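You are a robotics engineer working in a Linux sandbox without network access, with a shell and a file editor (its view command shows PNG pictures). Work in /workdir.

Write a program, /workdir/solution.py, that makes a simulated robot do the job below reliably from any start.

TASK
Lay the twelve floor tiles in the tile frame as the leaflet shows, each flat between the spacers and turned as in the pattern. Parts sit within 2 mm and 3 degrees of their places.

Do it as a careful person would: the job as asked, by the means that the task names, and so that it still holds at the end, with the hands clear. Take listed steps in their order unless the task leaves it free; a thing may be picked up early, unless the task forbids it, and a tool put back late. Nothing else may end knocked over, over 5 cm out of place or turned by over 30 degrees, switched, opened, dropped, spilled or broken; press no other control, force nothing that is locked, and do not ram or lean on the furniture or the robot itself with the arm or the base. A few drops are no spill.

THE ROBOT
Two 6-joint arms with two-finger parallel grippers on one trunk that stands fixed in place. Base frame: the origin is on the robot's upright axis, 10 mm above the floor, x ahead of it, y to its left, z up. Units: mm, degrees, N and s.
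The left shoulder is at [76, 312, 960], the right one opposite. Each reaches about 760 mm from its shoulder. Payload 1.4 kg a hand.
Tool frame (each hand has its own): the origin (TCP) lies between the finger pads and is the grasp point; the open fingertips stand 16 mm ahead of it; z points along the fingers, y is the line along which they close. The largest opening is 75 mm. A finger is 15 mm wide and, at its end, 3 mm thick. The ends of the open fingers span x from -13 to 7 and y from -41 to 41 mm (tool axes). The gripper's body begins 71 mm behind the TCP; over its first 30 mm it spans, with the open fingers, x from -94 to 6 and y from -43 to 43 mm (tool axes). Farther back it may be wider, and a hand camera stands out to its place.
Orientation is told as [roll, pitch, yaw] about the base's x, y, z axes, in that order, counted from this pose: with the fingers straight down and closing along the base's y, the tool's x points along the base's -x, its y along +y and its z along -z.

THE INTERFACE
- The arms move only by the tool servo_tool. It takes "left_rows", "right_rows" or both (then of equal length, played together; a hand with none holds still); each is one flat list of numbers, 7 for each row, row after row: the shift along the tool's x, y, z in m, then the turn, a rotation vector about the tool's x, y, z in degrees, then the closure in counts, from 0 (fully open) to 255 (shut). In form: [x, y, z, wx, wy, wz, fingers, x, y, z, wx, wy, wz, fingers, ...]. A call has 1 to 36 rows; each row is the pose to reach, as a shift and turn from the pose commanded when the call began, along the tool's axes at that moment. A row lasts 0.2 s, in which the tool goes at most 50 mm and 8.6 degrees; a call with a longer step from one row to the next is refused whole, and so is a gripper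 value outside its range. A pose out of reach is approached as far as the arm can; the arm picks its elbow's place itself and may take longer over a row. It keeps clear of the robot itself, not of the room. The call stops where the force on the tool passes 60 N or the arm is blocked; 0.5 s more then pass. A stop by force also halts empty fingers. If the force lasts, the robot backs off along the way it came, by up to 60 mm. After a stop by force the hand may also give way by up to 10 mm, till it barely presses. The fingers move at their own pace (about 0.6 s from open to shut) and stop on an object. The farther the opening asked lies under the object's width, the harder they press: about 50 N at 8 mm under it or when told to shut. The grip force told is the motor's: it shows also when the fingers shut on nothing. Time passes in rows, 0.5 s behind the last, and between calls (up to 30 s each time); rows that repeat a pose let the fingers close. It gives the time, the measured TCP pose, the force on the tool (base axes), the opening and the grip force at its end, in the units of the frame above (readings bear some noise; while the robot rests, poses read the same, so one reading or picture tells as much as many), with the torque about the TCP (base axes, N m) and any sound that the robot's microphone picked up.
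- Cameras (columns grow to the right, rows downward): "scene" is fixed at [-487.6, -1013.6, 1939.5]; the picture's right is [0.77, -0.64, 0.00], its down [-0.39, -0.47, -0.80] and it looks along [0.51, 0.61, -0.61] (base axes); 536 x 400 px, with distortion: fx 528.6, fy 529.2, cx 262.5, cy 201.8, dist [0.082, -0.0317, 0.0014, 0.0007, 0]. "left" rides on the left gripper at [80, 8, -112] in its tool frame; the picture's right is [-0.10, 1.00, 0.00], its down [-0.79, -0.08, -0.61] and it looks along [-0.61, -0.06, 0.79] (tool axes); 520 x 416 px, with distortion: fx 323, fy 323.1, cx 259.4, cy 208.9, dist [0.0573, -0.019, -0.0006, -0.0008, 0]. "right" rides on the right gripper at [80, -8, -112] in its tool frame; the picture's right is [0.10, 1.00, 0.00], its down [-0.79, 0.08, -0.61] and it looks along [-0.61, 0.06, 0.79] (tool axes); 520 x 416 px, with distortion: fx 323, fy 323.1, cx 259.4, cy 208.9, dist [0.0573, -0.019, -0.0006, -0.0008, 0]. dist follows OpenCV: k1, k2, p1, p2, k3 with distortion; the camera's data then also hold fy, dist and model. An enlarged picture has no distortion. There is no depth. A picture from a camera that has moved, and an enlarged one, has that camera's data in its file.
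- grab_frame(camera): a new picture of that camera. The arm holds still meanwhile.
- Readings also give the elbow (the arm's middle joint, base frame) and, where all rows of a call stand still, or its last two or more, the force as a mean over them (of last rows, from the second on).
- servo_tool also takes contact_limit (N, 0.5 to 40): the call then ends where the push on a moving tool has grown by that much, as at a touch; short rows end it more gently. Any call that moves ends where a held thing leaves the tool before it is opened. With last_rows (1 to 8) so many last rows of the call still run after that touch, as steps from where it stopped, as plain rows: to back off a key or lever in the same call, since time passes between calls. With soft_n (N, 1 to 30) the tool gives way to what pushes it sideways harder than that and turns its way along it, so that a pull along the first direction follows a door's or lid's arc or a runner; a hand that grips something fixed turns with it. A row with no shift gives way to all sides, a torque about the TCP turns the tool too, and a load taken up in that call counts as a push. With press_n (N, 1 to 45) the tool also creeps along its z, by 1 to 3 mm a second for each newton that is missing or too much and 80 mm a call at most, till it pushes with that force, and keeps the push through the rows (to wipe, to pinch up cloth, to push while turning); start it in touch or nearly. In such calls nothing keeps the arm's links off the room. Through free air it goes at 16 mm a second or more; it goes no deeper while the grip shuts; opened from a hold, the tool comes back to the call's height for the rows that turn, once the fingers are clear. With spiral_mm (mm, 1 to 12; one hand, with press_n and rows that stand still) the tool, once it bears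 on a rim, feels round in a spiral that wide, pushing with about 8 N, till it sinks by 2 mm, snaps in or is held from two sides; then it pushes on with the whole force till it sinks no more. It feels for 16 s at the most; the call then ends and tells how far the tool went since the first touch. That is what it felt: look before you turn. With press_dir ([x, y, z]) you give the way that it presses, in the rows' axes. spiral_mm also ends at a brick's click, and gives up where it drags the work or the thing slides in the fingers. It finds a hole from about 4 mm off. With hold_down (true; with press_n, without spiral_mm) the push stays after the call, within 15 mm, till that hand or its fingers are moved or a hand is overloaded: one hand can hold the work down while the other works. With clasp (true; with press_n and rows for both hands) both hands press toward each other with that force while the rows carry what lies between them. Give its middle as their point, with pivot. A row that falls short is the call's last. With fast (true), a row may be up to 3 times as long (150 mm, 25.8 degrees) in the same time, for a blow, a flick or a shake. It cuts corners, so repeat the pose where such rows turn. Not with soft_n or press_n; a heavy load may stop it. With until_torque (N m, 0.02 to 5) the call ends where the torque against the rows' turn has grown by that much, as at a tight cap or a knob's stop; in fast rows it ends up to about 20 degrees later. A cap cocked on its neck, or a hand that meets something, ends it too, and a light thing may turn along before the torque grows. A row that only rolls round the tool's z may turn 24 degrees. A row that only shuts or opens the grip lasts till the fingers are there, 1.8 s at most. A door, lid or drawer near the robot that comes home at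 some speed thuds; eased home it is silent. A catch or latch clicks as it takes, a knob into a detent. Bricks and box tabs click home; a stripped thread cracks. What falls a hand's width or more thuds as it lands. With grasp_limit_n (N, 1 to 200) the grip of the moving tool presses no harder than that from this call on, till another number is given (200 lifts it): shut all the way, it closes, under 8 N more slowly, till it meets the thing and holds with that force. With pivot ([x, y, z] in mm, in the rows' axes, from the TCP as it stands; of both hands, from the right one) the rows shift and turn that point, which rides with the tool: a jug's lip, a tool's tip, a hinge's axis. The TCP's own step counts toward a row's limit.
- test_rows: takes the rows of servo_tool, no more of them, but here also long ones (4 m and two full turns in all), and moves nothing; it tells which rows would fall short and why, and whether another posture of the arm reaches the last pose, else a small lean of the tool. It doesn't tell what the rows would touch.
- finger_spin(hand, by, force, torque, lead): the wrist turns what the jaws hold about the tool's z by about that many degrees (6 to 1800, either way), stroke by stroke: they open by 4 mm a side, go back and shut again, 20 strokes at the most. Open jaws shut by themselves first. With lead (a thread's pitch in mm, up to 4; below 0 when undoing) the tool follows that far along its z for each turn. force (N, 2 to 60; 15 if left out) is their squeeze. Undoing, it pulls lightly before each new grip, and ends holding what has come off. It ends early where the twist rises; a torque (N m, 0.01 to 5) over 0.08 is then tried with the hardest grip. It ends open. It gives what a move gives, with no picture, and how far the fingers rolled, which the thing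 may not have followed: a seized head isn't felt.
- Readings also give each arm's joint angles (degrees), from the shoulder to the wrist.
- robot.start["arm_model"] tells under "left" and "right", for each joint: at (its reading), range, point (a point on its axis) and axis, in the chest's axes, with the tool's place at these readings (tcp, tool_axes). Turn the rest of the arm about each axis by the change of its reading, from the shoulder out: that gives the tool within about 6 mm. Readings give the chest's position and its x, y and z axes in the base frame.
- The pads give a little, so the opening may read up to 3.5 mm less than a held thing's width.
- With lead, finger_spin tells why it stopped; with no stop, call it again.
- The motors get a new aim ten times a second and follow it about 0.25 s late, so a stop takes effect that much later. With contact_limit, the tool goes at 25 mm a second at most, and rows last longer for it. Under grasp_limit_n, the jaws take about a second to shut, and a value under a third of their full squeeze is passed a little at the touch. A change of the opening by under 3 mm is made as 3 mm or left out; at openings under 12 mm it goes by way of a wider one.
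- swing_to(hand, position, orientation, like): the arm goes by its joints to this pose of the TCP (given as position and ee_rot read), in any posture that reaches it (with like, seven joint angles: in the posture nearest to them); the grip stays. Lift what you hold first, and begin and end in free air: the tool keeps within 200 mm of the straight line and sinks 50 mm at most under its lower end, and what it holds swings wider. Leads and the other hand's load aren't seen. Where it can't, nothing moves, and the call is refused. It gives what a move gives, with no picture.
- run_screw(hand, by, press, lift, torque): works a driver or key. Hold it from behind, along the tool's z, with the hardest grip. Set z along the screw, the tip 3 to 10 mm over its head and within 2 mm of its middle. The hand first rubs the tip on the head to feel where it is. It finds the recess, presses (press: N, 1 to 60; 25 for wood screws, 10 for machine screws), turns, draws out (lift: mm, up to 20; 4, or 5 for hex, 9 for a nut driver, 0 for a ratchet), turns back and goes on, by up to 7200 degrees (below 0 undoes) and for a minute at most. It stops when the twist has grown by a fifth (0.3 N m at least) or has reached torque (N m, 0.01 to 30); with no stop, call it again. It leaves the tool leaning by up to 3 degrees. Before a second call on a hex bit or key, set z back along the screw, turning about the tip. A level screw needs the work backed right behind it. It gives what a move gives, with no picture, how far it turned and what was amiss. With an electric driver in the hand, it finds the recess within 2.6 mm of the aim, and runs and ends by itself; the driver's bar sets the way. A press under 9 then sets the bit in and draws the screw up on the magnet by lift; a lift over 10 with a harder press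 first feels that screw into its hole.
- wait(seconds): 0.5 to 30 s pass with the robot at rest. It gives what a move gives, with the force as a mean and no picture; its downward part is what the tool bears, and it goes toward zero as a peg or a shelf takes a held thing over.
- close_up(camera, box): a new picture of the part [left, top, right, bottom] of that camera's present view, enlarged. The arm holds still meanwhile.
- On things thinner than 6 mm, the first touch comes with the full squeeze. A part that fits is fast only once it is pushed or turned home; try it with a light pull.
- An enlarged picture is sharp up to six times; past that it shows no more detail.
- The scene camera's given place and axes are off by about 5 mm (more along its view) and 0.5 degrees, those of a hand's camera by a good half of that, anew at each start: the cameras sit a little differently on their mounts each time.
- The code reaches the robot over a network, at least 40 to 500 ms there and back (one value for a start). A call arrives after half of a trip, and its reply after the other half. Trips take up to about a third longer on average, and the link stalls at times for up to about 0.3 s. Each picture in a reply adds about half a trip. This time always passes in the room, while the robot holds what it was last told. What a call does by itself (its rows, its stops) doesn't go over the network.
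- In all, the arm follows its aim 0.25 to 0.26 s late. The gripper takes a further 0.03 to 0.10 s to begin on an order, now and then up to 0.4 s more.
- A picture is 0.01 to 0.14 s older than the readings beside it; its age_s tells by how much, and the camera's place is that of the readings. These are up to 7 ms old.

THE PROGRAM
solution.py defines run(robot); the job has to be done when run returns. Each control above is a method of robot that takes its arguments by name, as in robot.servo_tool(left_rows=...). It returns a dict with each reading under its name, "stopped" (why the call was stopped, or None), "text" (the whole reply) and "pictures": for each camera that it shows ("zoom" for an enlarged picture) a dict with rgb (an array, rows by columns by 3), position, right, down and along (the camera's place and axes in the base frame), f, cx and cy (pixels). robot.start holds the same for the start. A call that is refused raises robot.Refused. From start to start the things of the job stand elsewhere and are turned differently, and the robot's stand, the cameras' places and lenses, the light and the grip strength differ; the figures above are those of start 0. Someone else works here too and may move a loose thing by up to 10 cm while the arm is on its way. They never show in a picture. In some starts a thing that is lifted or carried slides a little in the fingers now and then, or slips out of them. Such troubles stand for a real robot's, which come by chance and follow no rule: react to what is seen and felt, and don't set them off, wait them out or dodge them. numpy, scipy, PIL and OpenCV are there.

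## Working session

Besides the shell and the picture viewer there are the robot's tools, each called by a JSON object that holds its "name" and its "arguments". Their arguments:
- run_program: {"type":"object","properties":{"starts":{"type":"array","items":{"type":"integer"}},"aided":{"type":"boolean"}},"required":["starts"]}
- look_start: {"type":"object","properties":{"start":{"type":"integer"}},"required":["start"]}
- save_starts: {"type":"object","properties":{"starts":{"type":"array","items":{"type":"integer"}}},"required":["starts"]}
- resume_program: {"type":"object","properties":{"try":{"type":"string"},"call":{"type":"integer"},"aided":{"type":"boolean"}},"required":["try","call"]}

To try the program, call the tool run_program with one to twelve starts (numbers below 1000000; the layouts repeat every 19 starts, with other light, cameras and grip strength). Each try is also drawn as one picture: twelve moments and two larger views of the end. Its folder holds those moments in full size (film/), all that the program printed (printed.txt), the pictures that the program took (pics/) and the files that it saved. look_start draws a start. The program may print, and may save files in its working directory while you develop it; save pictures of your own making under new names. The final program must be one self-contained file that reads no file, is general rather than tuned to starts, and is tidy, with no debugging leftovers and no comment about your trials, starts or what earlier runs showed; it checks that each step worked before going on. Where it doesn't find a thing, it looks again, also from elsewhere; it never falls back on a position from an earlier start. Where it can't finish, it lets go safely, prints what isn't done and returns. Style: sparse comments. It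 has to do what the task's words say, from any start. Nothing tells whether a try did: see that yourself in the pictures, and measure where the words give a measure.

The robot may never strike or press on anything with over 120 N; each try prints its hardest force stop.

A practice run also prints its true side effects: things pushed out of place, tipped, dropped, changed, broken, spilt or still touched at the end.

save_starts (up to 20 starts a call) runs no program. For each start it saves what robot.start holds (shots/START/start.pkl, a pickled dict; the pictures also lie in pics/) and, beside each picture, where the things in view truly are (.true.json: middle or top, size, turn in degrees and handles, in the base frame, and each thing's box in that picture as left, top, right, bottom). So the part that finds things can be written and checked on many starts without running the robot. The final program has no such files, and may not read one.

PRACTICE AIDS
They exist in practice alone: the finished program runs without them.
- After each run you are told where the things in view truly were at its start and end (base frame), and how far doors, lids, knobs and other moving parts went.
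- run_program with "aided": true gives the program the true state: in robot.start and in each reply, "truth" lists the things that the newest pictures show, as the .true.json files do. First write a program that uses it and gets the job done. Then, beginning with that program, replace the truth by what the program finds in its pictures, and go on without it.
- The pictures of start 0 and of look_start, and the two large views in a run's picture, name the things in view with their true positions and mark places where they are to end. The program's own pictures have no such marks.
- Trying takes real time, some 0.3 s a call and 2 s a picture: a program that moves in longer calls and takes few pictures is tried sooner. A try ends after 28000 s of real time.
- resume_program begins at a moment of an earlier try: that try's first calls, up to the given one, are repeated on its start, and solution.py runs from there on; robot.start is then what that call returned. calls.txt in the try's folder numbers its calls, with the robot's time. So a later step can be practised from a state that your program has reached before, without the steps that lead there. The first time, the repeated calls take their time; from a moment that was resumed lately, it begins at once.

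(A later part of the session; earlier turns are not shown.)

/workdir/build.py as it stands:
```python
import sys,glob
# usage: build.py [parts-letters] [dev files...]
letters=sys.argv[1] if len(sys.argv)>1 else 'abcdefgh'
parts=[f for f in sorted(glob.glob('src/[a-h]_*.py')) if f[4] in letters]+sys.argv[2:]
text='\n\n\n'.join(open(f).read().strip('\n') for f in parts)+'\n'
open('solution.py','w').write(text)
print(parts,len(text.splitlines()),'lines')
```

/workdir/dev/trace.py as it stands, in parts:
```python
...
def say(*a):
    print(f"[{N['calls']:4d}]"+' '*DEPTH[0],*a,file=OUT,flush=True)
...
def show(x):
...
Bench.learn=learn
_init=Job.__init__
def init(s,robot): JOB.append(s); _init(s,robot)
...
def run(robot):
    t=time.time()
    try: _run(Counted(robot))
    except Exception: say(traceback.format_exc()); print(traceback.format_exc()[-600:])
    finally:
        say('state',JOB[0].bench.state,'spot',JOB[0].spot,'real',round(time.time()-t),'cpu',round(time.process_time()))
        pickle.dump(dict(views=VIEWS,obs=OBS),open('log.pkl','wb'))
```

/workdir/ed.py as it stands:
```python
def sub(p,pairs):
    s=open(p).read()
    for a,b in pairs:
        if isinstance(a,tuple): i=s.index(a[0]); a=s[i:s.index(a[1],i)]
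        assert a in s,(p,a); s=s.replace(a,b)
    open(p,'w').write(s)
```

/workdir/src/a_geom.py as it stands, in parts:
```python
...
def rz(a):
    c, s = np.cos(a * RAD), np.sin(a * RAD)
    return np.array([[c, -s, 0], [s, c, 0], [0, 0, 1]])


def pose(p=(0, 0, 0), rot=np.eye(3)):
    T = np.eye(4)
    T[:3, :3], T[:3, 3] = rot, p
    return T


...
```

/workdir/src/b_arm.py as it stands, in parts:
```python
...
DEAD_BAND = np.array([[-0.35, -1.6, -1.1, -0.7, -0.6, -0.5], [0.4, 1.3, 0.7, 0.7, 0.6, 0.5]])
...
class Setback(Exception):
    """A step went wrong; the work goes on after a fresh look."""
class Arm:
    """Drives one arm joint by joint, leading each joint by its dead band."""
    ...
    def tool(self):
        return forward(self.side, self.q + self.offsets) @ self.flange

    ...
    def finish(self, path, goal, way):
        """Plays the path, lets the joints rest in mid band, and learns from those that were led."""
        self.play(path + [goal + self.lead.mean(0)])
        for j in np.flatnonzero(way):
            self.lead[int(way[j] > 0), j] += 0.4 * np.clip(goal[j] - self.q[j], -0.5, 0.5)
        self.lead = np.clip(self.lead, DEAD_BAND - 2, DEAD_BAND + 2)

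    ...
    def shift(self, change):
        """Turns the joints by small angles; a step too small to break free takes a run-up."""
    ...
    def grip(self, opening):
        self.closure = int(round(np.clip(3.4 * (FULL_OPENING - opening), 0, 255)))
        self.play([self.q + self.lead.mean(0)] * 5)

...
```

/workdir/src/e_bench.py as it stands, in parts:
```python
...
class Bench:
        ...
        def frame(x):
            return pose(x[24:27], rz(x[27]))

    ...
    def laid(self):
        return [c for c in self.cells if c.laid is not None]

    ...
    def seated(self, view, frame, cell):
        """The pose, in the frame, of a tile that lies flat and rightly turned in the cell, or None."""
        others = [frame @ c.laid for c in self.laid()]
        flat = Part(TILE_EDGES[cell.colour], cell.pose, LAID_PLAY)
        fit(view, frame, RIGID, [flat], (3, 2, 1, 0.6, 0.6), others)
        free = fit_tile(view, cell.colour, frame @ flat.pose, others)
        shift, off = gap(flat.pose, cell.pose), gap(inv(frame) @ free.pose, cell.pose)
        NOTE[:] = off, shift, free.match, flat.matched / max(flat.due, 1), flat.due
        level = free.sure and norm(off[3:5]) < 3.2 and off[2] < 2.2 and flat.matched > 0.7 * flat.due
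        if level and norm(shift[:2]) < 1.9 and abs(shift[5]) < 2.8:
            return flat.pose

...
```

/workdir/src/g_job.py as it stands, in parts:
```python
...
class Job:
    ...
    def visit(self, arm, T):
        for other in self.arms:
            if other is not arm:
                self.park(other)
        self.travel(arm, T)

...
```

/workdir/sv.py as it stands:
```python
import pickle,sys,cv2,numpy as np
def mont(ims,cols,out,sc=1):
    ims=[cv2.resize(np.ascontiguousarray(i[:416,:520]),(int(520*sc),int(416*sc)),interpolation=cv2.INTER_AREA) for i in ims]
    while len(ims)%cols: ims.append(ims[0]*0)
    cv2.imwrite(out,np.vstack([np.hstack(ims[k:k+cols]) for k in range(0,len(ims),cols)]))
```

```bash
cd /workdir && cat > f.sh <<'E'
#!/bin/bash
awk -v a=$2 -v b=$3 '{n=substr($0,2,4)+0} n>=a&&n<=b' runs/$1/trace.txt | tr -s ' ' | cut -c1-135
E
chmod +x f.sh; ./f.sh 021_start24 178 205; echo; ./f.sh 021_start35 685 750; grep "seated.*False" runs/021_start24/trace.txt; echo; grep -h -A3 '!!.*left the tool' runs/021_*/trace.txt | grep -v '^--\|fill' | tr -s ' '| cut -c1-100
```

```text
[ 184] -> seated cell20 True ([ 0.88 0.52 -0.32 0.41 0.44 -0.25], [ 0.95 0.62 -0.09 0.03 0.01 -0.16], 0.97, 0.96, 129)
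[ 184] fill cell30
[ 184] -> plan (red<[495.38 348.82 757.54] y-94.4 t0.5> 0.98, (L, 1, 0), None)
[ 184] pick red<[495.38 348.82 757.54] y-94.4 t0.5> 0.98 (L, 1, 0) 8.00
[ 186] -> sight_tiles 2 found, 9 loose
[ 189] -> settle calls=1 0.70
[ 191] -> settle calls=1 0.32
[ 193] !! the tile is not between the fingers
[ 197] fill cell30
[ 197] -> plan (red<[497.92 347.62 757.67] y-94.6 t0.1> 0.99, (L, 2, 0), None)
[ 197] pick red<[497.92 347.62 757.67] y-94.6 t0.1> 0.99 (L, 2, 0) 4.50
[ 200] -> sight_tiles 2 found, 9 loose
[ 200] -> pick False w=75.1 f=0.0 calls=3
[ 200] fill cell30
[ 200] -> plan (red<[440.24 374.21 758.09] y-93.8 t0.6> 0.98, (L, 1, 0), None)
[ 200] pick red<[440.24 374.21 758.09] y-93.8 t0.6> 0.98 (L, 1, 0) 8.00
[ 203] -> sight_tiles 1 found, 9 loose
[ 205] -> settle calls=0 0.55

[ 687] -> sight_tiles 1 found, 1 loose
[ 687] fill cell32
[ 687] -> plan (red<[ 405.57 -127.05 759.45] y-98.6 t0.5> 0.97, (R, 1, 22), None)
[ 687] pick red<[ 405.57 -127.05 759.45] y-98.6 t0.5> 0.97 (R, 1, 22) 4.50
[ 689] -> sight_tiles 1 found, 1 loose
[ 691] -> settle calls=0 0.51
[ 702] -> settle calls=10 1.38
[ 714] -> settle calls=10 1.36
[ 726] -> settle calls=10 3.46
[ 738] -> settle calls=10 1.48
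[ 740] !! the fingers do not get round the tile
[ 744] fill cell32
[ 744] -> plan (red<[ 403.83 -125.79 757.98] y-98.7 t0.4> 0.98, (L, 0, 22), None)
[ 744] pick red<[ 403.83 -125.79 757.98] y-98.7 t0.4> 0.98 (L, 0, 22) 4.50
[ 749] -> sight_tiles 1 found, 1 loose
[ 638]   -> seated cell31 False ([ 1.23 -0.47  1.20 -0.19  0.08 -0.15], [ 1.61 -1.36  0.23 -0.03 -0.03 -0.07], 0.99, 0.91, 129)

[ 600] !! right arm: stopped in row 8 (right hand): the held thing left the tool; the commanded pose
[ 607] -> sight_tiles 3 found, 3 loose
[ 607] -> plan (blue<[ 378.76 -253.11 771.28] y-98.7 t0.3> 0.99, (R, 1, 28), None)
[ 84] !! left arm: stopped in row 8 (left hand): the held thing left the tool; the commanded pose is
[ 90] -> sight_tiles 6 found, 12 loose
[ 90] -> plan (red<[526.20 320.33 762.19] y-90.6 t1.4> 0.91, (L, 2, 22), None)
[ 688] !! left arm: stopped in row 8 (left hand): the held thing left the tool; the commanded pose i
[ 694] -> sight_tiles 1 found, 4 loose
[ 694] -> plan (red<[458.11 494.68 772.73] y-95.2 t0.6> 0.92, (L, 2, 0), None)
[ 143] !! left arm: stopped in row 8 (left hand): the held thing left the tool; the commanded pose i
[ 150] -> sight_tiles 4 found, 11 loose
[ 150] -> plan (blue<[419.37 396.86 767.02] y-100.5 t0.7> 0.98, (L, 1, 16), None)
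[ 205] !! left arm: stopped in row 15 (left hand): the held thing left the tool; the commanded pose 
[ 212] -> sight_tiles 4 found, 10 loose
[ 212] -> plan (blue<[514.60 438.94 767.64] y85.1 t0.5> 0.98, (L, 2, 8), None)
[ 681] !! right arm: stopped in row 14 (right hand): the held thing left the tool; the commanded pos
[ 687] -> sight_tiles 1 found, 1 loose
[ 687] -> plan (red<[ 405.57 -127.05 759.45] y-98.6 t0.5> 0.97, (R, 1, 22), None)
[ 226] !! left arm: stopped in row 6 (left hand): the held thing left the tool; the commanded pose i
[ 233] -> sight_tiles 2 found, 10 loose
[ 236] -> seated cell10 True ([-0.23 0.15 0.17 0.08 0.49 -1.54], [-0.23 0.04 0.01 0.01 0.02 -1.34], 
[ 609] !! right arm: stopped in row 10 (right hand): the held thing left the tool; the commanded pos
[ 615] -> sight_tiles 3 found, 3 loose
[ 615] -> plan (blue<[ 532.99 -235.05 760.37] y78.6 t1.8> 0.96, (R, 0, 0), <[260.00 -76.00 754.08] y
[ 634] !! right arm: stopped in row 8 (right hand): the held thing left the tool; the commanded pose
[ 640] -> sight_tiles 3 found, 3 loose
[ 640] -> plan (blue<[ 535.87 -233.35 759.43] y77.3 t1.3> 0.97, (R, 2, 0), <[260.00 -76.00 754.08] y
[ 769] !! left arm: stopped in row 16 (left hand): the held thing left the tool; the commanded pose 
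[ 775] -> sight_tiles 1 found, 2 loose
[ 775] -> plan (blue<[364.88 4.82 756.63] y136.8 t1.2> 0.97, (L, 1, 0), None)
```

```bash
cd /workdir && python3 - <<'E'
from ed import sub
sub('src/b_arm.py',[("DEAD_BAND - 2, DEAD_BAND + 2","DEAD_BAND - LEAD_RANGE, DEAD_BAND + LEAD_RANGE"),
("STICK = ","LEAD_RANGE = np.array([[0.5, 2, 1, 0.6, 0.5, 0.5], [0.5, 1, 1, 0.6, 0.5, 0.5]])\nSTICK = ")])
sub('src/e_bench.py',[("norm(shift[:2]) < 1.9","norm(shift[:2]) < 2.2")])
sub('dev/trace.py',[("_init=Job.__init__","""MOVES=[]; _finish=Arm.finish
import sys
def finish(s,path,goal,way):
    q0,lead,j=s.q,s.lead.copy(),JOB[0]
    f=sys._getframe(1); names=[]
    while f and len(names)<6: names.append(f.f_code.co_name); f=f.f_back
    _finish(s,path,goal,way)
    MOVES.append(dict(n=N['calls'],arm=s.name,who=names,q0=q0,goal=goal,way=way,lead=lead,last=path[-1],rows=len(path),q=s.q,hold=s.holding,force=s.reply[s.name+'_force'],
      h=None if j.held is None or not s.holding else (inv(j.bench.frame)@s.tool@j.held.pose)[2,3]-10))
Arm.finish=finish
_init=Job.__init__"""),("obs=OBS)","obs=OBS,moves=MOVES)")])
E
cat > dev/fault.py <<'E'
_lay=Job.lay; F={'n':0}
def lay(s,arm,cell):
    if 'rng' not in F: F['rng']=np.random.default_rng(int(abs(s.bench.frame[0,3])*1000)); F['at']=set(F['rng'].choice(np.arange(2,12),3,replace=False))
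    rng=F['rng']; k=len(s.bench.laid())
    if k in F['at']:
        F['at'].remove(k)
        kind=rng.choice(3)
        off=[np.r_[rng.uniform(-45,45,2),50],np.r_[rng.uniform(-12,12,2),28],np.r_[rng.uniform(-3,3,2),22]][kind]
        s.visit(arm,s.bench.frame@cell.pose@pose(off,rz(rng.uniform(-1,1)*(25,6,2)[kind]))@inv(s.held.pose))
        say('FAULT',show(cell),off); print('FAULT',show(cell),off)
        arm.grip(56); arm.grip(0)
        raise Setback('dropped')
    _lay(s,arm,cell)
Job.lay=lay
E
python3 build.py abcdefg dev/trace.py dev/fault.py && python3 -c "import solution"; rm -rf runs/021_*/pics.old
```

```text
['src/a_geom.py', 'src/b_arm.py', 'src/c_shapes.py', 'src/d_vision.py', 'src/e_bench.py', 'src/f_plan.py', 'src/g_job.py', 'dev/trace.py', 'dev/fault.py'] 1402 lines
```

{"name": "run_program", "arguments": {"starts": [0,3,4,6,11,13,17,12]}}

```text
start 0: the program ran to its end; ended at 2234 s after 1150 calls; force stops 0; side effects: none; picture: runs/022_start0/film.png
truly, at the start (base frame, mm): tile frame middle [469.0, 175.0, 741.0], turned -96.0 degrees; red corner tile middle [530.0, -110.0, 750.0], turned -1.0 degrees; blue border tile middle [430.0, 487.0, 750.0], turned -89.0 degrees; blue border tile middle [531.0, -191.0, 750.0], turned -177.0 degrees; red corner tile middle [428.0, 569.0, 750.0], turned 0.0 degrees; blue border tile middle [432.0, 405.0, 750.0], turned -88.0 degrees; yellow centre tile middle [532.0, -273.0, 750.0], turned -1.0 degrees; yellow centre tile middle [512.0, 489.0, 750.0], turned 1.0 degrees; blue border tile middle [448.0, -110.0, 750.0], turned 93.0 degrees; red corner tile middle [464.0, -277.0, 750.0], turned 168.0 degrees; blue border tile middle [510.0, 571.0, 750.0], turned -178.0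 degrees; blue border tile middle [449.0, -192.0, 750.0], turned -1.0 degrees; red corner tile middle [514.0, 407.0, 750.0], turned 1.0 degrees; first tile board middle [471.0, 488.0, 736.0], turned -89.0 degrees; second tile board middle [490.0, -192.0, 736.0], turned -89.0 degrees
truly, at the end (base frame, mm): tile frame middle [465.0, 190.0, 741.0], turned -100.0 degrees; red corner tile middle [398.0, 121.0, 753.0], turned 80.0 degrees; blue border tile middle [513.0, 154.0, 753.0], turned -100.0 degrees; blue border tile middle [417.0, 226.0, 753.0], turned 80.0 degrees; red corner tile middle [531.0, 259.0, 753.0], turned -100.0 degrees; blue border tile middle [522.0, 207.0, 753.0], turned -100.0 degrees; yellow centre tile middle [461.0, 164.0, 753.0], turned 80.0 degrees; yellow centre tile middle [469.0, 216.0, 753.0], turned -100.0 degrees; blue border tile middle [452.0, 111.0, 753.0], turned 170.0 degrees; red corner tile middle [425.0, 278.0, 753.0], turned -10.0 degrees; blue border tile middle [478.0, 269.0, 753.0], turned -10.0 degrees; blue border tile middle [407.0, 173.0, 753.0], turned 80.0 degrees; red corner tile middle [504.0, 103.0, 753.0], turned 170.0 degrees; first tile board middle [471.0, 488.0, 736.0], turned -89.0 degrees; second tile board middle [490.0, -192.0, 736.0], turned -89.0 degrees
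Setback: left arm: stopped in row 8 (left hand): the held thing left the tool; the commanded pose is now the measured one.
Setback: right arm: stopped in row 16 (right hand): the held thing left the tool; the commanded pose is now the measured one.
FAULT cell32 [ 2.92  2.41 22.00]
Setback: dropped.
FAULT cell12 [15.21 18.37 50.00]
Setback: dropped.
Setback: the fingers do not get round the tile.
FAULT cell02 [ 5.18 -3.73 28.00]
Setback: dropped.
All twelve tiles are laid.

start 3: the program ran to its end; ended at 1360 s after 697 calls; force stops 0; side effects: none; picture: runs/022_start3/film.png
truly, at the start (base frame, mm): tile frame middle [530.0, 36.0, 758.0], turned -77.0 degrees; red corner tile middle [534.0, -228.0, 768.0], turned -6.0 degrees; blue border tile middle [464.0, 356.0, 768.0], turned -90.0 degrees; blue border tile middle [527.0, -310.0, 768.0], turned 178.0 degrees; red corner tile middle [463.0, 438.0, 768.0], turned -1.0 degrees; blue border tile middle [465.0, 274.0, 768.0], turned -89.0 degrees; yellow centre tile middle [521.0, -392.0, 768.0], turned -6.0 degrees; yellow centre tile middle [546.0, 357.0, 768.0], turned 0.0 degrees; blue border tile middle [452.0, -222.0, 768.0], turned 88.0 degrees; red corner tile middle [439.0, -385.0, 768.0], turned -95.0 degrees; blue border tile middle [545.0, 439.0, 768.0], turned -179.0 degrees; blue border tile middle [446.0, -303.0, 768.0], turned -6.0 degrees; red corner tile middle [547.0, 275.0, 768.0], turned 0.0 degrees; first tile board middle [505.0, 357.0, 754.0], turned -90.0 degrees; second tile board middle [486.0, -307.0, 754.0], turned -94.0 degrees; green plug middle [508.0, 725.0, 766.0], turned 41.0 degrees
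truly, at the end (base frame, mm): tile frame middle [530.0, 36.0, 758.0], turned -77.0 degrees; red corner tile middle [496.0, -54.0, 771.0], turned 103.0 degrees; blue border tile middle [513.0, 114.0, 771.0], turned 13.0 degrees; blue border tile middle [549.0, -42.0, 771.0], turned -167.0 degrees; red corner tile middle [564.0, 126.0, 771.0], turned -77.0 degrees; blue border tile middle [577.0, 73.0, 771.0], turned -77.0 degrees; yellow centre tile middle [536.0, 11.0, 771.0], turned 103.0 degrees; yellow centre tile middle [525.0, 62.0, 771.0], turned -77.0 degrees; blue border tile middle [484.0, -2.0, 771.0], turned 103.0 degrees; red corner tile middle [600.0, -30.0, 771.0], turned -167.0 degrees; blue border tile middle [472.0, 50.0, 771.0], turned 103.0 degrees; blue border tile middle [588.0, 22.0, 771.0], turned -77.0 degrees; red corner tile middle [460.0, 102.0, 771.0], turned 13.0 degrees; second tile board middle [486.0, -307.0, 754.0], turned -94.0 degrees; first tile board middle [505.0, 357.0, 754.0], turned -90.0 degrees; green plug middle [508.0, 725.0, 766.0], turned 41.0 degrees
FAULT cell01 [-2.36  1.92 22.00]
Setback: dropped.
Setback: right arm: the pose was not reached.
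FAULT cell12 [-0.47  2.49 28.00]
Setback: dropped.
All twelve tiles are laid.

start 4: the program ran to its end; ended at 1721 s after 849 calls; force stops 0; side effects: none; picture: runs/022_start4/film.png
truly, at the start (base frame, mm): tile frame middle [463.0, 204.0, 751.0], turned 171.0 degrees; red corner tile middle [501.0, -78.0, 761.0], turned -3.0 degrees; blue border tile middle [379.0, 523.0, 761.0], turned -90.0 degrees; blue border tile middle [490.0, -157.0, 761.0], turned -64.0 degrees; red corner tile middle [379.0, 605.0, 761.0], turned -1.0 degrees; blue border tile middle [374.0, 406.0, 761.0], turned -94.0 degrees; yellow centre tile middle [499.0, -242.0, 761.0], turned -3.0 degrees; yellow centre tile middle [456.0, 532.0, 761.0], turned -67.0 degrees; blue border tile middle [419.0, -77.0, 761.0], turned 91.0 degrees; red corner tile middle [412.0, -264.0, 761.0], turned 85.0 degrees; blue border tile middle [461.0, 604.0, 761.0], turned -179.0 degrees; blue border tile middle [418.0, -159.0, 761.0], turned -3.0 degrees; red corner tile middle [478.0, 429.0, 761.0], turned 149.0 degrees; first tile board middle [420.0, 523.0, 747.0], turned -90.0 degrees; second tile board middle [459.0, -160.0, 747.0], turned -91.0 degrees
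truly, at the end (base frame, mm): tile frame middle [463.0, 204.0, 751.0], turned 171.0 degrees; red corner tile middle [376.0, 163.0, 764.0], turned 81.0 degrees; blue border tile middle [446.0, 261.0, 764.0], turned -9.0 degrees; blue border tile middle [430.0, 156.0, 764.0], turned 171.0 degrees; red corner tile middle [551.0, 243.0, 764.0], turned -99.0 degrees; blue border tile middle [499.0, 253.0, 764.0], turned -9.0 degrees; yellow centre tile middle [438.0, 207.0, 764.0], turned -9.0 degrees; yellow centre tile middle [489.0, 199.0, 764.0], turned 171.0 degrees; blue border tile middle [384.0, 217.0, 764.0], turned 81.0 degrees; red corner tile middle [534.0, 139.0, 764.0], turned 171.0 degrees; blue border tile middle [542.0, 191.0, 764.0], turned -100.0 degrees; blue border tile middle [482.0, 148.0, 764.0], turned 171.0 degrees; red corner tile middle [392.0, 268.0, 764.0], turned -9.0 degrees; first tile board middle [420.0, 523.0, 747.0], turned -90.0 degrees; second tile board middle [459.0, -160.0, 747.0], turned -90.0 degrees
FAULT cell21 [ 5.78 -3.42 28.00]
Setback: dropped.
FAULT cell02 [-0.23 -0.49 28.00]
Setback: dropped.
FAULT cell12 [-17.32  36.41  50.00]
Setback: dropped.
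All twelve tiles are laid.

start 6: the program ran to its end; ended at 16350 s after 7015 calls; force stops 0; side effects: none; picture: runs/022_start6/film.png
truly, at the start (base frame, mm): tile frame middle [559.0, 44.0, 751.0], turned 91.0 degrees; red corner tile middle [579.0, -300.0, 760.0], turned 156.0 degrees; blue border tile middle [534.0, 342.0, 760.0], turned 161.0 degrees; blue border tile middle [545.0, -378.0, 760.0], turned 167.0 degrees; red corner tile middle [521.0, 425.0, 760.0], turned 25.0 degrees; blue border tile middle [511.0, 243.0, 760.0], turned -94.0 degrees; yellow centre tile middle [523.0, -457.0, 760.0], turned -17.0 degrees; yellow centre tile middle [600.0, 318.0, 760.0], turned -5.0 degrees; blue border tile middle [488.0, -277.0, 760.0], turned 77.0 degrees; red corner tile middle [444.0, -435.0, 760.0], turned -106.0 degrees; blue border tile middle [607.0, 399.0, 760.0], turned 176.0 degrees; blue border tile middle [466.0, -356.0, 760.0], turned -17.0 degrees; red corner tile middle [593.0, 236.0, 760.0], turned -5.0 degrees; second tile board middle [505.0, -367.0, 746.0], turned -105.0 degrees; first tile board middle [559.0, 321.0, 746.0], turned -95.0 degrees
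truly, at the end (base frame, mm): tile frame middle [560.0, 44.0, 751.0], turned 91.0 degrees; red corner tile middle [614.0, -34.0, 763.0], turned -179.0 degrees; blue border tile middle [370.0, -172.0, 748.0], turned 71.0 degrees; blue border tile middle [347.0, -68.0, 748.0], turned -91.0 degrees; red corner tile middle [610.0, 125.0, 763.0], turned -89.0 degrees; blue border tile middle [614.0, 18.0, 763.0], turned -89.0 degrees; yellow centre tile middle [584.0, -481.0, 748.0], turned -16.0 degrees; yellow centre tile middle [560.0, 21.0, 780.0], turned 163.0 degrees; blue border tile middle [483.0, -273.0, 760.0], turned 75.0 degrees; red corner tile middle [435.0, -430.0, 760.0], turned -108.0 degrees; blue border tile middle [561.0, -36.0, 763.0], turned -179.0 degrees; blue border tile middle [612.0, 71.0, 763.0], turned -89.0 degrees; red corner tile middle [593.0, 236.0, 760.0], turned -5.0 degrees; second tile board middle [497.0, -363.0, 746.0], turned -107.0 degrees; first tile board middle [559.0, 321.0, 746.0], turned -95.0 degrees
Setback: left arm: stopped in row 9 (left hand): the held thing left the tool; the commanded pose is now the measured one.
Setback: the fingers do not get round the tile.
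Setback: the tile does not go into its cell.
Setback: the tile does not go into its cell.
Setback: the tile does not go into its cell.
Setback: the tile does not go into its cell.
Setback: the tile does not go into its cell.
Setback: the fingers do not get round the tile.
Setback: the fingers do not get round the tile.
Setback: the tile does not go into its cell.
Setback: the tile does not go into its cell.
Setback: the tile does not go into its cell.
Setback: the tile does not go into its cell.
Setback: the cell is out of reach with this hold.
Setback: the tile does not go into its cell.
Setback: left arm: stopped in row 1 (left hand): the held thing left the tool; the commanded pose is now the measured one.
Setback: left arm: stopped in row 6 (left hand): the held thing left the tool; the commanded pose is now the measured one.
Setback: the tile is not between the fingers.
FAULT cell11 [-20.51  -3.75  50.00]
Setback: dropped.
Setback: the fingers do not get round the tile.
Setback: the fingers do not get round the tile.
Setback: the fingers do not get round the tile.
Setback: the fingers do not get round the tile.
Setback: the fingers do not get round the tile.
Setback: the fingers do not get round the tile.
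Setback: the fingers do not get round the tile.
Setback: the fingers do not get round the tile.
Setback: the fingers do not get round the tile.
Setback: the fingers do not get round the tile.
Setback: the fingers do not get round the tile.
Setback: the fingers do not get round the tile.
Not laid, or not seen to be seated: red tile in row 1, column 1; blue tile in row 1, column 2; blue tile in row 1, column 3; red tile in row 1, column 4; blue tile in row 2, column 1; yellow tile in row 2, column 2; yellow tile in row 2, column 3; blue tile in row 2, column 4; red tile in row 3, column 1; blue tile in row 3, column 2; blue tile in row 3, column 3; red tile in row 3, column 4

start 11: the program did not end by itself; ended at 21403 s after 10694 calls; force stops 0; side effects: ht tile7 is still touched; picture: runs/022_start11/film.png
truly, at the start (base frame, mm): tile frame middle [461.0, 85.0, 748.0], turned -90.0 degrees; red corner tile middle [469.0, -186.0, 758.0], turned -3.0 degrees; blue border tile middle [449.0, 396.0, 758.0], turned -98.0 degrees; blue border tile middle [468.0, -268.0, 758.0], turned -179.0 degrees; red corner tile middle [460.0, 478.0, 758.0], turned -9.0 degrees; blue border tile middle [438.0, 315.0, 758.0], turned -97.0 degrees; yellow centre tile middle [470.0, -368.0, 758.0], turned 159.0 degrees; yellow centre tile middle [530.0, 385.0, 758.0], turned -8.0 degrees; blue border tile middle [393.0, -168.0, 758.0], turned 43.0 degrees; red corner tile middle [385.0, -349.0, 758.0], turned -92.0 degrees; blue border tile middle [541.0, 467.0, 758.0], turned 173.0 degrees; blue border tile middle [386.0, -267.0, 758.0], turned -3.0 degrees; red corner tile middle [519.0, 304.0, 758.0], turned -8.0 degrees; second tile board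 middle [427.0, -268.0, 744.0], turned -91.0 degrees; first tile board middle [489.0, 391.0, 744.0], turned -98.0 degrees; tile leaflet middle [719.0, -99.0, 870.0], turned -97.0 degrees
truly, at the end (base frame, mm): tile frame middle [477.0, 80.0, 748.0], turned -91.0 degrees; red corner tile middle [469.0, -186.0, 758.0], turned -3.0 degrees; blue border tile middle [530.0, 53.0, 761.0], turned -90.0 degrees; red corner tile middle [532.0, 159.0, 761.0], turned -91.0 degrees; blue border tile middle [530.0, 105.0, 761.0], turned -90.0 degrees; yellow centre tile middle [425.0, 107.0, 761.0], turned 179.0 degrees; yellow centre tile middle [477.0, 52.0, 761.0], turned 89.0 degrees; blue border tile middle [433.0, 103.0, 777.0], turned 90.0 degrees; red corner tile middle [528.0, -1.0, 761.0], turned 180.0 degrees; blue border tile middle [477.0, 159.0, 761.0], turned -1.0 degrees; blue border tile middle [424.0, 53.0, 761.0], turned 89.0 degrees; red corner tile middle [422.0, 0.0, 761.0], turned 89.0 degrees; first tile board middle [489.0, 391.0, 744.0], turned -98.0 degrees; tile leaflet middle [719.0, -99.0, 870.0], turned -97.0 degrees; second tile board middle [427.0, -268.0, 744.0], turned -91.0 degrees
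FAULT cell11 [ 2.16  2.72 22.00]
Setback: dropped.
FAULT cell21 [ 21.22 -25.81  50.00]
Setback: dropped.
FAULT cell02 [-0.58  0.76 22.00]
Setback: dropped.
Setback: the tile does not go into its cell.
Setback: the tile does not go into its cell.
Setback: the tile does not go into its cell.
Setback: the tile does not go into its cell.
Setback: the tile does not go into its cell.
Setback: the tile does not go into its cell.
Setback: the tile does not go into its cell.
Setback: the tile does not go into its cell.
Setback: the tile does not go into its cell.
Setback: the tile does not go into its cell.
Setback: the tile does not go into its cell.
Setback: the tile does not go into its cell.
Setback: the tile does not go into its cell.
Setback: the tile does not go into its cell.
Setback: the tile does not go into its cell.
Setback: the tile does not go into its cell.
Setback: the tile does not go into its cell.
Setback: the tile does not go into its cell.
Setback: the tile does not go into its cell.
Setback: the tile does not go into its cell.
Setback: the tile does not go into its cell.
Setback: the tile does not go into its cell.

start 13: the program ran to its end; ended at 1890 s after 976 calls; force stops 0; side effects: none; picture: runs/022_start13/film.png
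truly, at the start (base frame, mm): tile frame middle [463.0, 155.0, 749.0], turned 91.0 degrees; red corner tile middle [574.0, -38.0, 759.0], turned -63.0 degrees; blue border tile middle [387.0, 496.0, 759.0], turned -87.0 degrees; blue border tile middle [575.0, -118.0, 759.0], turned -170.0 degrees; red corner tile middle [383.0, 578.0, 759.0], turned 2.0 degrees; blue border tile middle [391.0, 414.0, 759.0], turned -86.0 degrees; yellow centre tile middle [586.0, -199.0, 759.0], turned 6.0 degrees; yellow centre tile middle [458.0, 507.0, 759.0], turned 17.0 degrees; blue border tile middle [482.0, -48.0, 759.0], turned 100.0 degrees; red corner tile middle [505.0, -211.0, 759.0], turned -83.0 degrees; blue border tile middle [465.0, 582.0, 759.0], turned -176.0 degrees; blue border tile middle [503.0, -138.0, 759.0], turned -73.0 degrees; red corner tile middle [473.0, 418.0, 759.0], turned 3.0 degrees; first tile board middle [428.0, 498.0, 745.0], turned -87.0 degrees; green plug middle [358.0, 888.0, 757.0], turned -175.0 degrees
truly, at the end (base frame, mm): tile frame middle [464.0, 155.0, 749.0], turned 91.0 degrees; red corner tile middle [411.0, 74.0, 762.0], turned 91.0 degrees; blue border tile middle [517.0, 182.0, 762.0], turned -89.0 degrees; blue border tile middle [409.0, 181.0, 762.0], turned 91.0 degrees; red corner tile middle [408.0, 233.0, 762.0], turned 1.0 degrees; blue border tile middle [518.0, 129.0, 762.0], turned -89.0 degrees; yellow centre tile middle [463.0, 181.0, 762.0], turned -89.0 degrees; yellow centre tile middle [465.0, 129.0, 762.0], turned 91.0 degrees; blue border tile middle [463.0, 235.0, 762.0], turned 1.0 degrees; red corner tile middle [516.0, 235.0, 762.0], turned -89.0 degrees; blue border tile middle [464.0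, 75.0, 762.0], turned -179.0 degrees; blue border tile middle [410.0, 127.0, 762.0], turned 91.0 degrees; red corner tile middle [518.0, 76.0, 762.0], turned -179.0 degrees; first tile board middle [428.0, 498.0, 745.0], turned -87.0 degrees
FAULT cell30 [-41.47  16.79  50.00]
Setback: dropped.
Setback: left arm: the pose was not reached.
FAULT cell22 [-0.51  2.47 22.00]
Setback: dropped.
All twelve tiles are laid.

start 17: the program ran to its end; ended at 2222 s after 1033 calls; force stops 0; side effects: none; picture: runs/022_start17/film.png
truly, at the start (base frame, mm): tile frame middle [460.0, -7.0, 752.0], turned -92.0 degrees; red corner tile middle [464.0, -252.0, 762.0], turned -9.0 degrees; blue border tile middle [450.0, 333.0, 762.0], turned -96.0 degrees; blue border tile middle [440.0, -319.0, 762.0], turned -96.0 degrees; red corner tile middle [459.0, 415.0, 762.0], turned -7.0 degrees; blue border tile middle [429.0, 260.0, 762.0], turned -5.0 degrees; yellow centre tile middle [445.0, -415.0, 762.0], turned -9.0 degrees; yellow centre tile middle [537.0, 311.0, 762.0], turned -164.0 degrees; blue border tile middle [382.0, -243.0, 762.0], turned 85.0 degrees; red corner tile middle [364.0, -406.0, 762.0], turned -98.0 degrees; blue border tile middle [540.0, 407.0, 762.0], turned 175.0 degrees; blue border tile middle [373.0, -324.0, 762.0], turned -9.0 degrees; red corner tile middle [523.0, 243.0, 762.0], turned -6.0 degrees; first tile board middle [491.0, 329.0, 748.0], turned -96.0 degrees; second tile board middle [414.0, -329.0, 748.0], turned -97.0 degrees; green plug middle [511.0, 715.0, 760.0], turned -168.0 degrees
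truly, at the end (base frame, mm): tile frame middle [460.0, -7.0, 752.0], turned -92.0 degrees; red corner tile middle [510.0, -88.0, 765.0], turned 178.0 degrees; blue border tile middle [463.0, 73.0, 765.0], turned -2.0 degrees; blue border tile middle [513.0, -35.0, 765.0], turned -92.0 degrees; red corner tile middle [516.0, 71.0, 765.0], turned -92.0 degrees; blue border tile middle [513.0, 17.0, 765.0], turned -92.0 degrees; yellow centre tile middle [459.0, -33.0, 765.0], turned 88.0 degrees; yellow centre tile middle [461.0, 19.0, 765.0], turned -93.0 degrees; blue border tile middle [408.0, 21.0, 765.0], turned 88.0 degrees; red corner tile middle [403.0, -85.0, 765.0], turned 88.0 degrees; blue border tile middle [405.0, -31.0, 765.0], turned 88.0 degrees; blue border tile middle [457.0, -87.0, 765.0], turned 178.0 degrees; red corner tile middle [409.0, 76.0, 765.0], turned -2.0 degrees; second tile board middle [414.0, -329.0, 748.0], turned -97.0 degrees; first tile board middle [491.0, 329.0, 748.0], turned -96.0 degrees; green plug middle [511.0, 715.0, 760.0], turned -168.0 degrees
FAULT cell01 [ 9.76  5.81 28.00]
Setback: dropped.
FAULT cell32 [ 1.46  7.80 28.00]
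Setback: dropped.
Setback: left arm: stopped in row 10 (left hand): the held thing left the tool; the commanded pose is now the measured one.
FAULT cell02 [ 39.71 -13.49  50.00]
Setback: dropped.
All twelve tiles are laid.

start 12: the program ran to its end; ended at 1938 s after 833 calls; force stops 0; side effects: none; picture: runs/022_start12/film.png
truly, at the start (base frame, mm): tile frame middle [521.0, 147.0, 751.0], turned 95.0 degrees; red corner tile middle [477.0, -89.0, 760.0], turned 112.0 degrees; blue border tile middle [432.0, 522.0, 760.0], turned -90.0 degrees; blue border tile middle [483.0, -167.0, 760.0], turned -76.0 degrees; red corner tile middle [432.0, 604.0, 760.0], turned -1.0 degrees; blue border tile middle [433.0, 440.0, 760.0], turned -89.0 degrees; yellow centre tile middle [506.0, -236.0, 760.0], turned 6.0 degrees; yellow centre tile middle [514.0, 522.0, 760.0], turned 0.0 degrees; blue border tile middle [402.0, -84.0, 760.0], turned 100.0 degrees; red corner tile middle [419.0, -263.0, 760.0], turned 8.0 degrees; blue border tile middle [514.0, 604.0, 760.0], turned -179.0 degrees; blue border tile middle [413.0, -165.0, 760.0], turned 6.0 degrees; red corner tile middle [515.0, 440.0, 760.0], turned 0.0 degrees; second tile board middle [454.0, -160.0, 746.0], turned -82.0 degrees
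truly, at the end (base frame, mm): tile frame middle [521.0, 147.0, 751.0], turned 94.0 degrees; red corner tile middle [580.0, 71.0, 763.0], turned -176.0 degrees; blue border tile middle [576.0, 126.0, 763.0], turned -86.0 degrees; blue border tile middle [465.0, 169.0, 763.0], turned 95.0 degrees; blue border tile middle [572.0, 178.0, 763.0], turned -86.0 degrees; yellow centre tile middle [519.0, 174.0, 763.0], turned -86.0 degrees; yellow centre tile middle [523.0, 121.0, 763.0], turned 95.0 degrees; blue border tile middle [527.0, 67.0, 763.0], turned -175.0 degrees; red corner tile middle [461.0, 223.0, 763.0], turned 4.0 degrees; blue border tile middle [514.0, 227.0, 763.0], turned 4.0 degrees; blue border tile middle [469.0, 117.0, 763.0], turned 95.0 degrees; red corner tile middle [473.0, 64.0, 763.0], turned 94.0 degrees; first tile board middle [473.0, 522.0, 746.0], turned -90.0 degrees; second tile board middle [454.0, -160.0, 746.0], turned -82.0 degrees
Setback: left arm: stopped in row 18 (left hand): the held thing left the tool; the commanded pose is now the measured one.
FAULT cell11 [-9.67  8.66 28.00]
Setback: dropped.
FAULT cell12 [-0.45 -0.41 22.00]
Setback: dropped.
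FAULT cell32 [-1.83  1.28 22.00]
Setback: dropped.
All twelve tiles are laid.
```

```bash
cd /workdir; grep -h '!!\|FAULT\|plan \|seated\|set_down' runs/022_start6/trace.txt | tr -s ' ' | cut -c1-125 | head -75
```

```text
[ 104] -> plan (red<[ 566.59 -301.12 767.57] y66.4 t1.0> 0.96, (R, 3, 38), None)
[ 261] -> seated cell00 True ([ 0.20 1.05 0.25 -0.05 0.11 -0.18], [ 0.29 0.87 0.07 -0.03 0.01 -0.17], 1.00, 1.00, 105)
[ 261] -> plan (blue<[504.24 250.29 765.04] y175.5 t1.4> 0.97, (L, 2, 38), None)
[ 648] !! left arm: stopped in row 9 (left hand): the held thing left the tool; the commanded pose is now the measured one
[ 654] -> plan (blue<[604.38 20.17 771.41] y179.4 t2.2> 0.93, (L, 2, 38), None)
[ 717] !! the fingers do not get round the tile
[ 724] -> seated cell10 True ([ 1.30 0.43 0.81 0.20 0.41 -0.66], [ 0.83 -0.37 0.10 -0.01 0.04 -0.37], 0.97, 0.94, 129)
[ 724] -> plan (blue<[ 456.56 -357.41 766.19] y-107.0 t0.7> 0.98, (R, 0, 0), <[338.00 2.00 754.57] y45.0 t0.0>)
[ 741] set_down R <[338.00 2.00 754.57] y45.0 t0.0>
[ 758] -> plan (blue<[336.04 3.94 755.54] y45.1 t0.4> 0.00, (L, 2, 33), None)
[ 954] -> seated cell20 True ([ 0.98 1.12 0.64 0.09 0.57 -0.51], [ 0.73 0.61 0.06 -0.02 0.03 -0.23], 0.95, 0.94, 129)
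[ 954] -> plan (red<[513.05 432.10 768.09] y-64.8 t0.4> 0.97, (L, 2, 28), None)
[1003] -> seated cell30 True ([ 1.15 1.43 0.78 0.19 0.39 -0.31], [ 0.95 0.80 0.05 -0.01 0.01 -0.14], 0.96, 0.91, 105)
[1003] -> plan (blue<[ 537.97 -378.09 764.28] y76.9 t0.8> 0.95, (R, 3, 28), None)
[1435] !! the tile does not go into its cell
[1435] set_down R <[392.00 -82.00 754.11] y180.0 t0.0>
[1450] -> plan (blue<[395.55 -77.27 756.56] y-179.8 t1.3> 0.00, (R, 3, 28), None)
[1909] !! the tile does not go into its cell
[1909] set_down R <[326.00 14.00 757.49] y180.0 t0.0>
[1924] -> plan (blue<[327.14 16.59 757.55] y179.9 t0.8> 0.00, (R, 3, 28), None)
[2366] !! the tile does not go into its cell
[2366] set_down R <[350.00 -88.00 757.38] y180.0 t0.0>
[2381] -> plan (blue<[351.57 -83.78 756.48] y-179.8 t1.0> 0.00, (R, 3, 28), None)
[2874] !! the tile does not go into its cell
[2874] set_down R <[338.00 26.00 757.28] y180.0 t0.0>
[2889] -> plan (blue<[339.52 31.87 757.70] y179.8 t1.0> 0.00, (R, 3, 28), None)
[3368] !! the tile does not go into its cell
[3368] set_down R <[338.00 -70.00 757.19] y180.0 t0.0>
[3383] -> plan (blue<[337.34 -66.20 756.10] y179.9 t0.5> 0.00, (R, 3, 28), None)
[3449] !! the fingers do not get round the tile
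[3453] -> plan (blue<[ 479.02 -277.80 763.06] y-12.9 t0.3> 0.97, (R, 3, 28), None)
[3518] !! the fingers do not get round the tile
[3522] -> plan (blue<[528.86 348.98 770.21] y70.4 t0.7> 0.95, (L, 3, 33), None)
[3958] !! the tile does not go into its cell
[3958] set_down L <[344.00 38.00 757.07] y0.0 t0.0>
[3978] -> plan (blue<[592.29 407.72 770.55] y86.3 t0.6> 0.97, (L, 3, 33), None)
[4413] !! the tile does not go into its cell
[4413] set_down L <[ 344.00 -166.00 757.93] y0.0 t0.0>
[4435] -> plan (blue<[345.07 34.45 758.19] y-0.1 t1.2> 0.00, (L, 3, 33), None)
[4855] !! the tile does not go into its cell
[4855] set_down L <[338.00 146.00 757.52] y0.0 t0.0>
[4868] -> plan (blue<[ 346.56 -167.51 757.80] y0.2 t0.5> 0.00, (L, 3, 38), None)
[5303] !! the tile does not go into its cell
[5303] set_down L <[338.00 38.00 756.82] y-30.0 t0.0>
[5323] -> plan (blue<[336.14 145.48 756.99] y0.2 t0.3> 0.00, (L, 3, 33), None)
[5345] !! the cell is out of reach with this hold
[5345] set_down L <[ 356.00 -178.00 754.32] y0.0 t0.0>
[5370] -> plan (blue<[342.36 38.72 757.45] y-30.1 t0.4> 0.79, (L, 3, 33), None)
[5817] !! the tile does not go into its cell
[5817] set_down L <[338.00 152.00 753.97] y-15.0 t0.0>
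[5820] !! left arm: stopped in row 1 (left hand): the held thing left the tool; the commanded pose is now the measured one
[5838] -> plan (blue<[ 357.94 -179.43 753.69] y0.1 t0.4> 0.00, (L, 3, 38), None)
[5854] !! left arm: stopped in row 6 (left hand): the held thing left the tool; the commanded pose is now the measured one
[5858] -> plan (blue<[ 495.30 -326.29 753.96] y-12.3 t3.5> 0.74, (R, 3, 28), None)
[5879] -> plan (blue<[378.45 107.72 757.78] y14.6 t1.4> 0.98, (L, 3, 38), None)
[5955] -> seated cell01 True ([ 1.22 0.60 0.40 -0.06 0.23 0.20], [ 0.94 0.27 0.10 -0.02 0.02 0.22], 0.87, 0.88, 129)
[5955] -> plan (yellow<[ 517.44 -456.96 761.82] y-16.9 t2.0> 0.97, (R, 3, 33), None)
[5997] !! the tile is not between the fingers
[6001] -> plan (yellow<[586.01 323.30 768.92] y-4.7 t1.6> 0.96, (L, 0, 16), <[290.00 44.00 753.28] y-60.0 t0.0>)
[6019] set_down L <[290.00 44.00 753.28] y-60.0 t0.0>
[6032] -> plan (yellow<[288.38 46.03 752.56] y-59.9 t0.1> 0.00, (L, 3, 28), None)
[6049] FAULT cell11 [-20.51 -3.75 50.00]
[6051] !! dropped
[6073] -> plan (yellow<[ 524.76 -465.47 763.49] y-17.3 t1.0> 0.95, (R, 0, 8), <[380.00 86.00 753.25] y135.0 t0.0>)
[6209] -> plan (yellow<[ 572.85 -476.99 759.19] y-15.8 t2.5> 0.94, (R, 0, 22), <[380.00 86.00 753.25] y0.0 t0.0>)
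[6272] !! the fingers do not get round the tile
[6276] -> plan (yellow<[ 576.47 -481.47 752.61] y-15.6 t1.4> 0.98, (R, 0, 22), <[380.00 86.00 753.25] y0.0 t0.0>)
[6339] !! the fingers do not get round the tile
[6343] -> plan (yellow<[ 576.96 -481.32 752.49] y-15.6 t1.4> 0.97, (R, 0, 22), <[380.00 86.00 753.25] y0.0 t0.0>)
[6406] !! the fingers do not get round the tile
[6410] -> plan (yellow<[ 576.27 -481.79 752.25] y-15.7 t1.3> 0.98, (R, 0, 22), <[380.00 86.00 753.25] y0.0 t0.0>)
[6473] !! the fingers do not get round the tile
[6477] -> plan (yellow<[ 576.59 -481.67 752.89] y-15.6 t1.2> 0.97, (R, 0, 22), <[380.00 86.00 753.25] y0.0 t0.0>)
[6540] !! the fingers do not get round the tile
[6544] -> plan (yellow<[ 576.66 -481.19 752.87] y-15.6 t1.2> 0.97, (R, 0, 22), <[380.00 86.00 753.25] y0.0 t0.0>)
```

```bash
cd /workdir && ls -la runs/022_*/log.pkl; ./f.sh 022_start6 1003 1130 | cut -c1-100; cat > mv.py <<'E'
from lib import *
M=pickle.load(open(f'runs/{sys.argv[1]}/log.pkl','rb'))['moves']
for m in M:
    if int(sys.argv[2])<=m['n']<=int(sys.argv[3]):
        w=m['way']; ld=np.where(w>0,m['lead'][1],np.where(w<0,m['lead'][0],0))
        print(m['n'],m['who'][0][:2],'want',m['goal']-m['q0'],'got',m['q']-m['q0'],'lead',ld.round(1), m['h'] and round(m['h'],1))
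print(m['lead'])
E
python3 mv.py 022_start6 1028 1066 | tr -s ' ' | sed 's/0\.00/0/g'
```

```text
-rw-r--r-- 1 agent agent  670086 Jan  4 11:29 runs/022_start0/log.pkl
-rw-r--r-- 1 agent agent  484997 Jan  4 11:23 runs/022_start12/log.pkl
-rw-r--r-- 1 agent agent  568099 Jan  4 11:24 runs/022_start13/log.pkl
-rw-r--r-- 1 agent agent  637810 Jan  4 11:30 runs/022_start17/log.pkl
-rw-r--r-- 1 agent agent  419506 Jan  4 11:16 runs/022_start3/log.pkl
-rw-r--r-- 1 agent agent  490251 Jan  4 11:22 runs/022_start4/log.pkl
-rw-r--r-- 1 agent agent 4412967 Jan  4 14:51 runs/022_start6/log.pkl
[1003] -> seated cell30 True ([ 1.15 1.43 0.78 0.19 0.39 -0.31], [ 0.95 0.80 0.05 -0.01 0.01 -0.14],
[1003] fill cell01
[1003] -> plan (blue<[ 537.97 -378.09 764.28] y76.9 t0.8> 0.95, (R, 3, 28), None)
[1003] pick blue<[ 537.97 -378.09 764.28] y76.9 t0.8> 0.95 (R, 3, 28) 8.00
[1007] -> sight_tiles 2 found, 8 loose
[1009] -> settle calls=0 0.68
[1011] -> settle calls=1 0.99
[1015] -> pick True w=48.4 f=50.3 calls=12
[1019] learn right False [ 3.97 6.21 -0.02 -0.09 -0.01 -0.04]
[1019] -> sight_cell off [ 7.40 2.95 27.22 0.03 -0.20 -0.21] tips -5.1
[1028] -> settle calls=8 1.11
[1031] learn right False [ 2.75 2.65 0.08 0.00 -0.02 0.00]
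[1031] -> sight_cell off [ 0.35 4.29 11.81 0.72 -0.32 0.07] tips -5.3
[1041] -> settle calls=10 7.01
[1043] learn right False [ 1.16 2.32 -0.31 0.01 0.03 -0.06]
[1043] -> sight_cell off [ 1.92 1.92 8.26 0.29 -0.59 0.31] tips -5.3
[1053] -> settle calls=10 7.77
[1055] -> sight_cell off [ 1.44 1.67 7.67 0.23 -0.39 0.40] tips -5.3
[1065] -> settle calls=10 6.45
[1067] -> sight_cell off [ 1.95 1.25 8.16 0.12 -0.58 0.27] tips -5.3
[1077] -> settle calls=10 9.09
[1079] -> sight_cell off [ 1.06 1.38 8.08 0.11 -0.31 0.27] tips -5.3
[1089] -> settle calls=10 6.95
[1091] -> sight_cell off [ 1.99 1.53 8.85 0.13 -0.56 0.40] tips -5.3
[1101] -> settle calls=10 7.80
[1101] -> insert False calls=72
[1105] -> sight_cell off [ 0.27 5.37 21.44 0.91 -0.47 0.16] tips -5.1
[1107] -> settle calls=1 0.87
[1110] -> sight_cell off [ 0.51 4.76 12.08 0.91 -0.36 0.26] tips -5.2
[1120] -> settle calls=10 5.94
[1122] -> sight_cell off [ 2.52 1.34 8.95 0.25 -0.78 0.36] tips -5.3
1028 sh want [ 0 0 0 -0.22 -0.91 0] got [-0.06 -0.01 0.14 -0.28 -0.15 0.08] lead [ 0 0 0 -1.30 -1.10 0] 23.6
1029 go want [ 0.04 0.76 1.30 -2.23 -0.70 0.02] got [ 0.05 0.63 1.50 -1.85 -0.12 -0.11] lead [ 0 0.70 0.60 -1.30 -1.10 0] 11.6
1032 sh want [ 0 0.42 0 -1.58 -0.70 0.24] got [-0.04 0.27 0.13 -1.22 0.09 0.22] lead [ 0 0.70 0 -1.30 -1.10 1.00] 9.9
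1033 sh want [ 0 0.10 0 -0.48 -0.67 0] got [-0.01 0.25 -0.17 -0.02 -0.13 -0.10] lead [ 0 0.80 0 -1.30 -1.10 0] 8.5
1034 sh want [ 0 0 0 -0.32 -0.52 0.12] got [-0.03 -0.11 0.21 0.48 0.21 0.16] lead [ 0 0 0 -1.30 -1.10 1.00] 7.8
1035 sh want [ 0 0 0 -0.98 -0.63 0] got [ 0.05 -0.01 -0.04 -0.51 -0 -0.01] lead [ 0 0 0 -1.30 -1.10 0] 8.7
1036 sh want [ 0 0 0 -0.43 -0.78 0] got [ 0.01 -0 0.03 -0.02 -0.01 -0.01] lead [ 0 0 0 -1.30 -1.10 0] 8.6
1037 sh want [ 0 0 0 -0.44 -0.82 0] got [-0.03 -0.05 0.07 -0.12 -0.03 0.04] lead [ 0 0 0 -1.30 -1.10 0] 8.8
1038 sh want [ 0 0 0 -0.38 -0.70 0] got [-0.01 0.06 -0.12 0.30 -0 -0.04] lead [ 0 0 0 -1.30 -1.10 0] 8.6
1039 sh want [ 0 0 0 -0.56 -0.69 0] got [-0.04 0.01 0 -0.02 0.02 0.04] lead [ 0 0 0 -1.30 -1.10 0] 8.5
1040 sh want [ 0 0 0 -0.54 -0.58 0] got [ 0.04 -0 0.01 0 -0.02 -0.04] lead [ 0 0 0 -1.30 -1.10 0] 8.5
1041 sh want [ 0 0 0 -0.55 -0.69 0] got [-0.04 0.03 -0.06 0.02 0.02 0.04] lead [ 0 0 0 -1.30 -1.10 0] 8.5
1044 sh want [ 0 0 0 -0.56 -0.83 0] got [-0.03 0.02 -0.04 0.03 -0.03 -0.06] lead [ 0 0 0 -1.30 -1.10 0] 8.5
1045 sh want [ 0 0 0 -0.55 -0.72 0] got [-0.01 -0.02 0.03 -0.02 0 0.01] lead [ 0 0 0 -1.30 -1.10 0] 8.5
1046 sh want [ 0 0 0 -0.56 -0.70 0] got [ 0.04 -0.04 0.08 -0.12 -0.06 -0.01] lead [ 0 0 0 -1.30 -1.10 0] 8.6
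1047 sh want [ 0 0 0 -0.51 -0.75 0] got [ 0.03 -0.03 0.06 -0.09 0.12 0.07] lead [ 0 0 0 -1.30 -1.10 0] 8.6
1048 sh want [ 0 0 0 -0.48 -0.95 0] got [ 0.08 0.03 -0.08 -0.13 -0.12 -0.03] lead [ 0 0 0 -1.30 -1.10 0] 8.9
1049 sh want [ 0 0 0 -0.29 -1.06 0] got [-0.05 -0.05 0.13 0.39 -0.26 0.04] lead [ 0 0 0 -1.30 -1.10 0] 8.3
1050 sh want [ 0 0 0 -0.79 -0.64 0] got [ 0.03 0.05 -0.12 -0.71 -0.03 -0.03] lead [ 0 0 0 -1.30 -1.10 0] 9.3
1051 sh want [ 0 0 0 0 -0.68 0.12] got [ 0.02 0.05 -0.10 0.11 0.12 0.15] lead [ 0 0 0 0 -1.10 1.00] 9.2
1052 sh want [ 0 0 0 0 -0.84 0] got [-0.07 0.04 -0.06 0.37 -0.03 -0.02] lead [ 0 0 0 0 -1.10 0] 8.7
1053 sh want [ 0 -0.08 0 -0.32 -0.63 0] got [0.01 0.03 0.04 0.11 0.12 0.04] lead [ 0 -3.10 0 -1.30 -1.10 0] 8.1
1056 sh want [ 0 -0.14 0 -0.49 -0.68 -0.13] got [ 0.01 -0.49 0.18 -0.48 -0.01 -0.54] lead [ 0 -3.20 0 -1.30 -1.10 -0.20] 12.3
1057 sh want [ 0 0.27 0 -0.15 -0.69 0.41] got [ 0.04 0.52 -0.06 0.22 0 0.25] lead [ 0 0.70 0 -1.30 -1.10 1.00] 7.5
1058 sh want [ 0 -0.22 0 -0.34 -0.81 0.16] got [-0.03 -0.06 0.05 0.03 -0.04 0.11] lead [ 0 -3.00 0 -1.30 -1.10 1.00] 7.8
1059 sh want [ 0 -0.18 0 -0.41 -0.71 0] got [-0.05 0.01 -0.14 0.09 0.11 0.05] lead [ 0 -3.10 0 -1.30 -1.10 0] 8.3
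1060 sh want [ 0 -0.12 0 -0.37 -0.67 0] got [ 0.03 -0.03 0.18 0.50 0.05 0.01] lead [ 0 -3.20 0 -1.30 -1.10 0] 7.1
1061 sh want [ 0 -0.18 0 -1.04 -0.80 0] got [-0.01 -0.04 -0.02 -0.46 -0.11 -0.06] lead [ 0 -3.20 0 -1.30 -1.10 0] 8.1
1062 sh want [ 0 -0.13 0 -0.56 -0.66 0] got [ 0.02 0.08 -0.17 0.13 -0.10 -0.03] lead [ 0 -3.30 0 -1.30 -1.10 0] 8.1
1063 sh want [ 0 -0.14 0 -0.54 -0.63 0] got [-0.04 -0.37 0.13 -0.02 0.07 0] lead [ 0 -3.30 0 -1.30 -1.10 0] 10.8
1064 sh want [ 0 0.17 0 -0.62 -0.60 0] got [-0.01 -0.03 0.01 -0.11 0.05 0.04] lead [ 0 0.60 0 -1.30 -1.10 0] 11.2
1065 sh want [ 0 0.20 0 -0.52 -0.62 0] got [-0.01 0.35 -0.07 -0.08 0.04 0.05] lead [ 0 0.70 0 -1.30 -1.10 0] 8.3
[[-0.85 -2.68 -2.10 -0.10 -1.10 -0.33]
 [-0.01 1.90 -0.30 1.30 0.22 0.95]]
```

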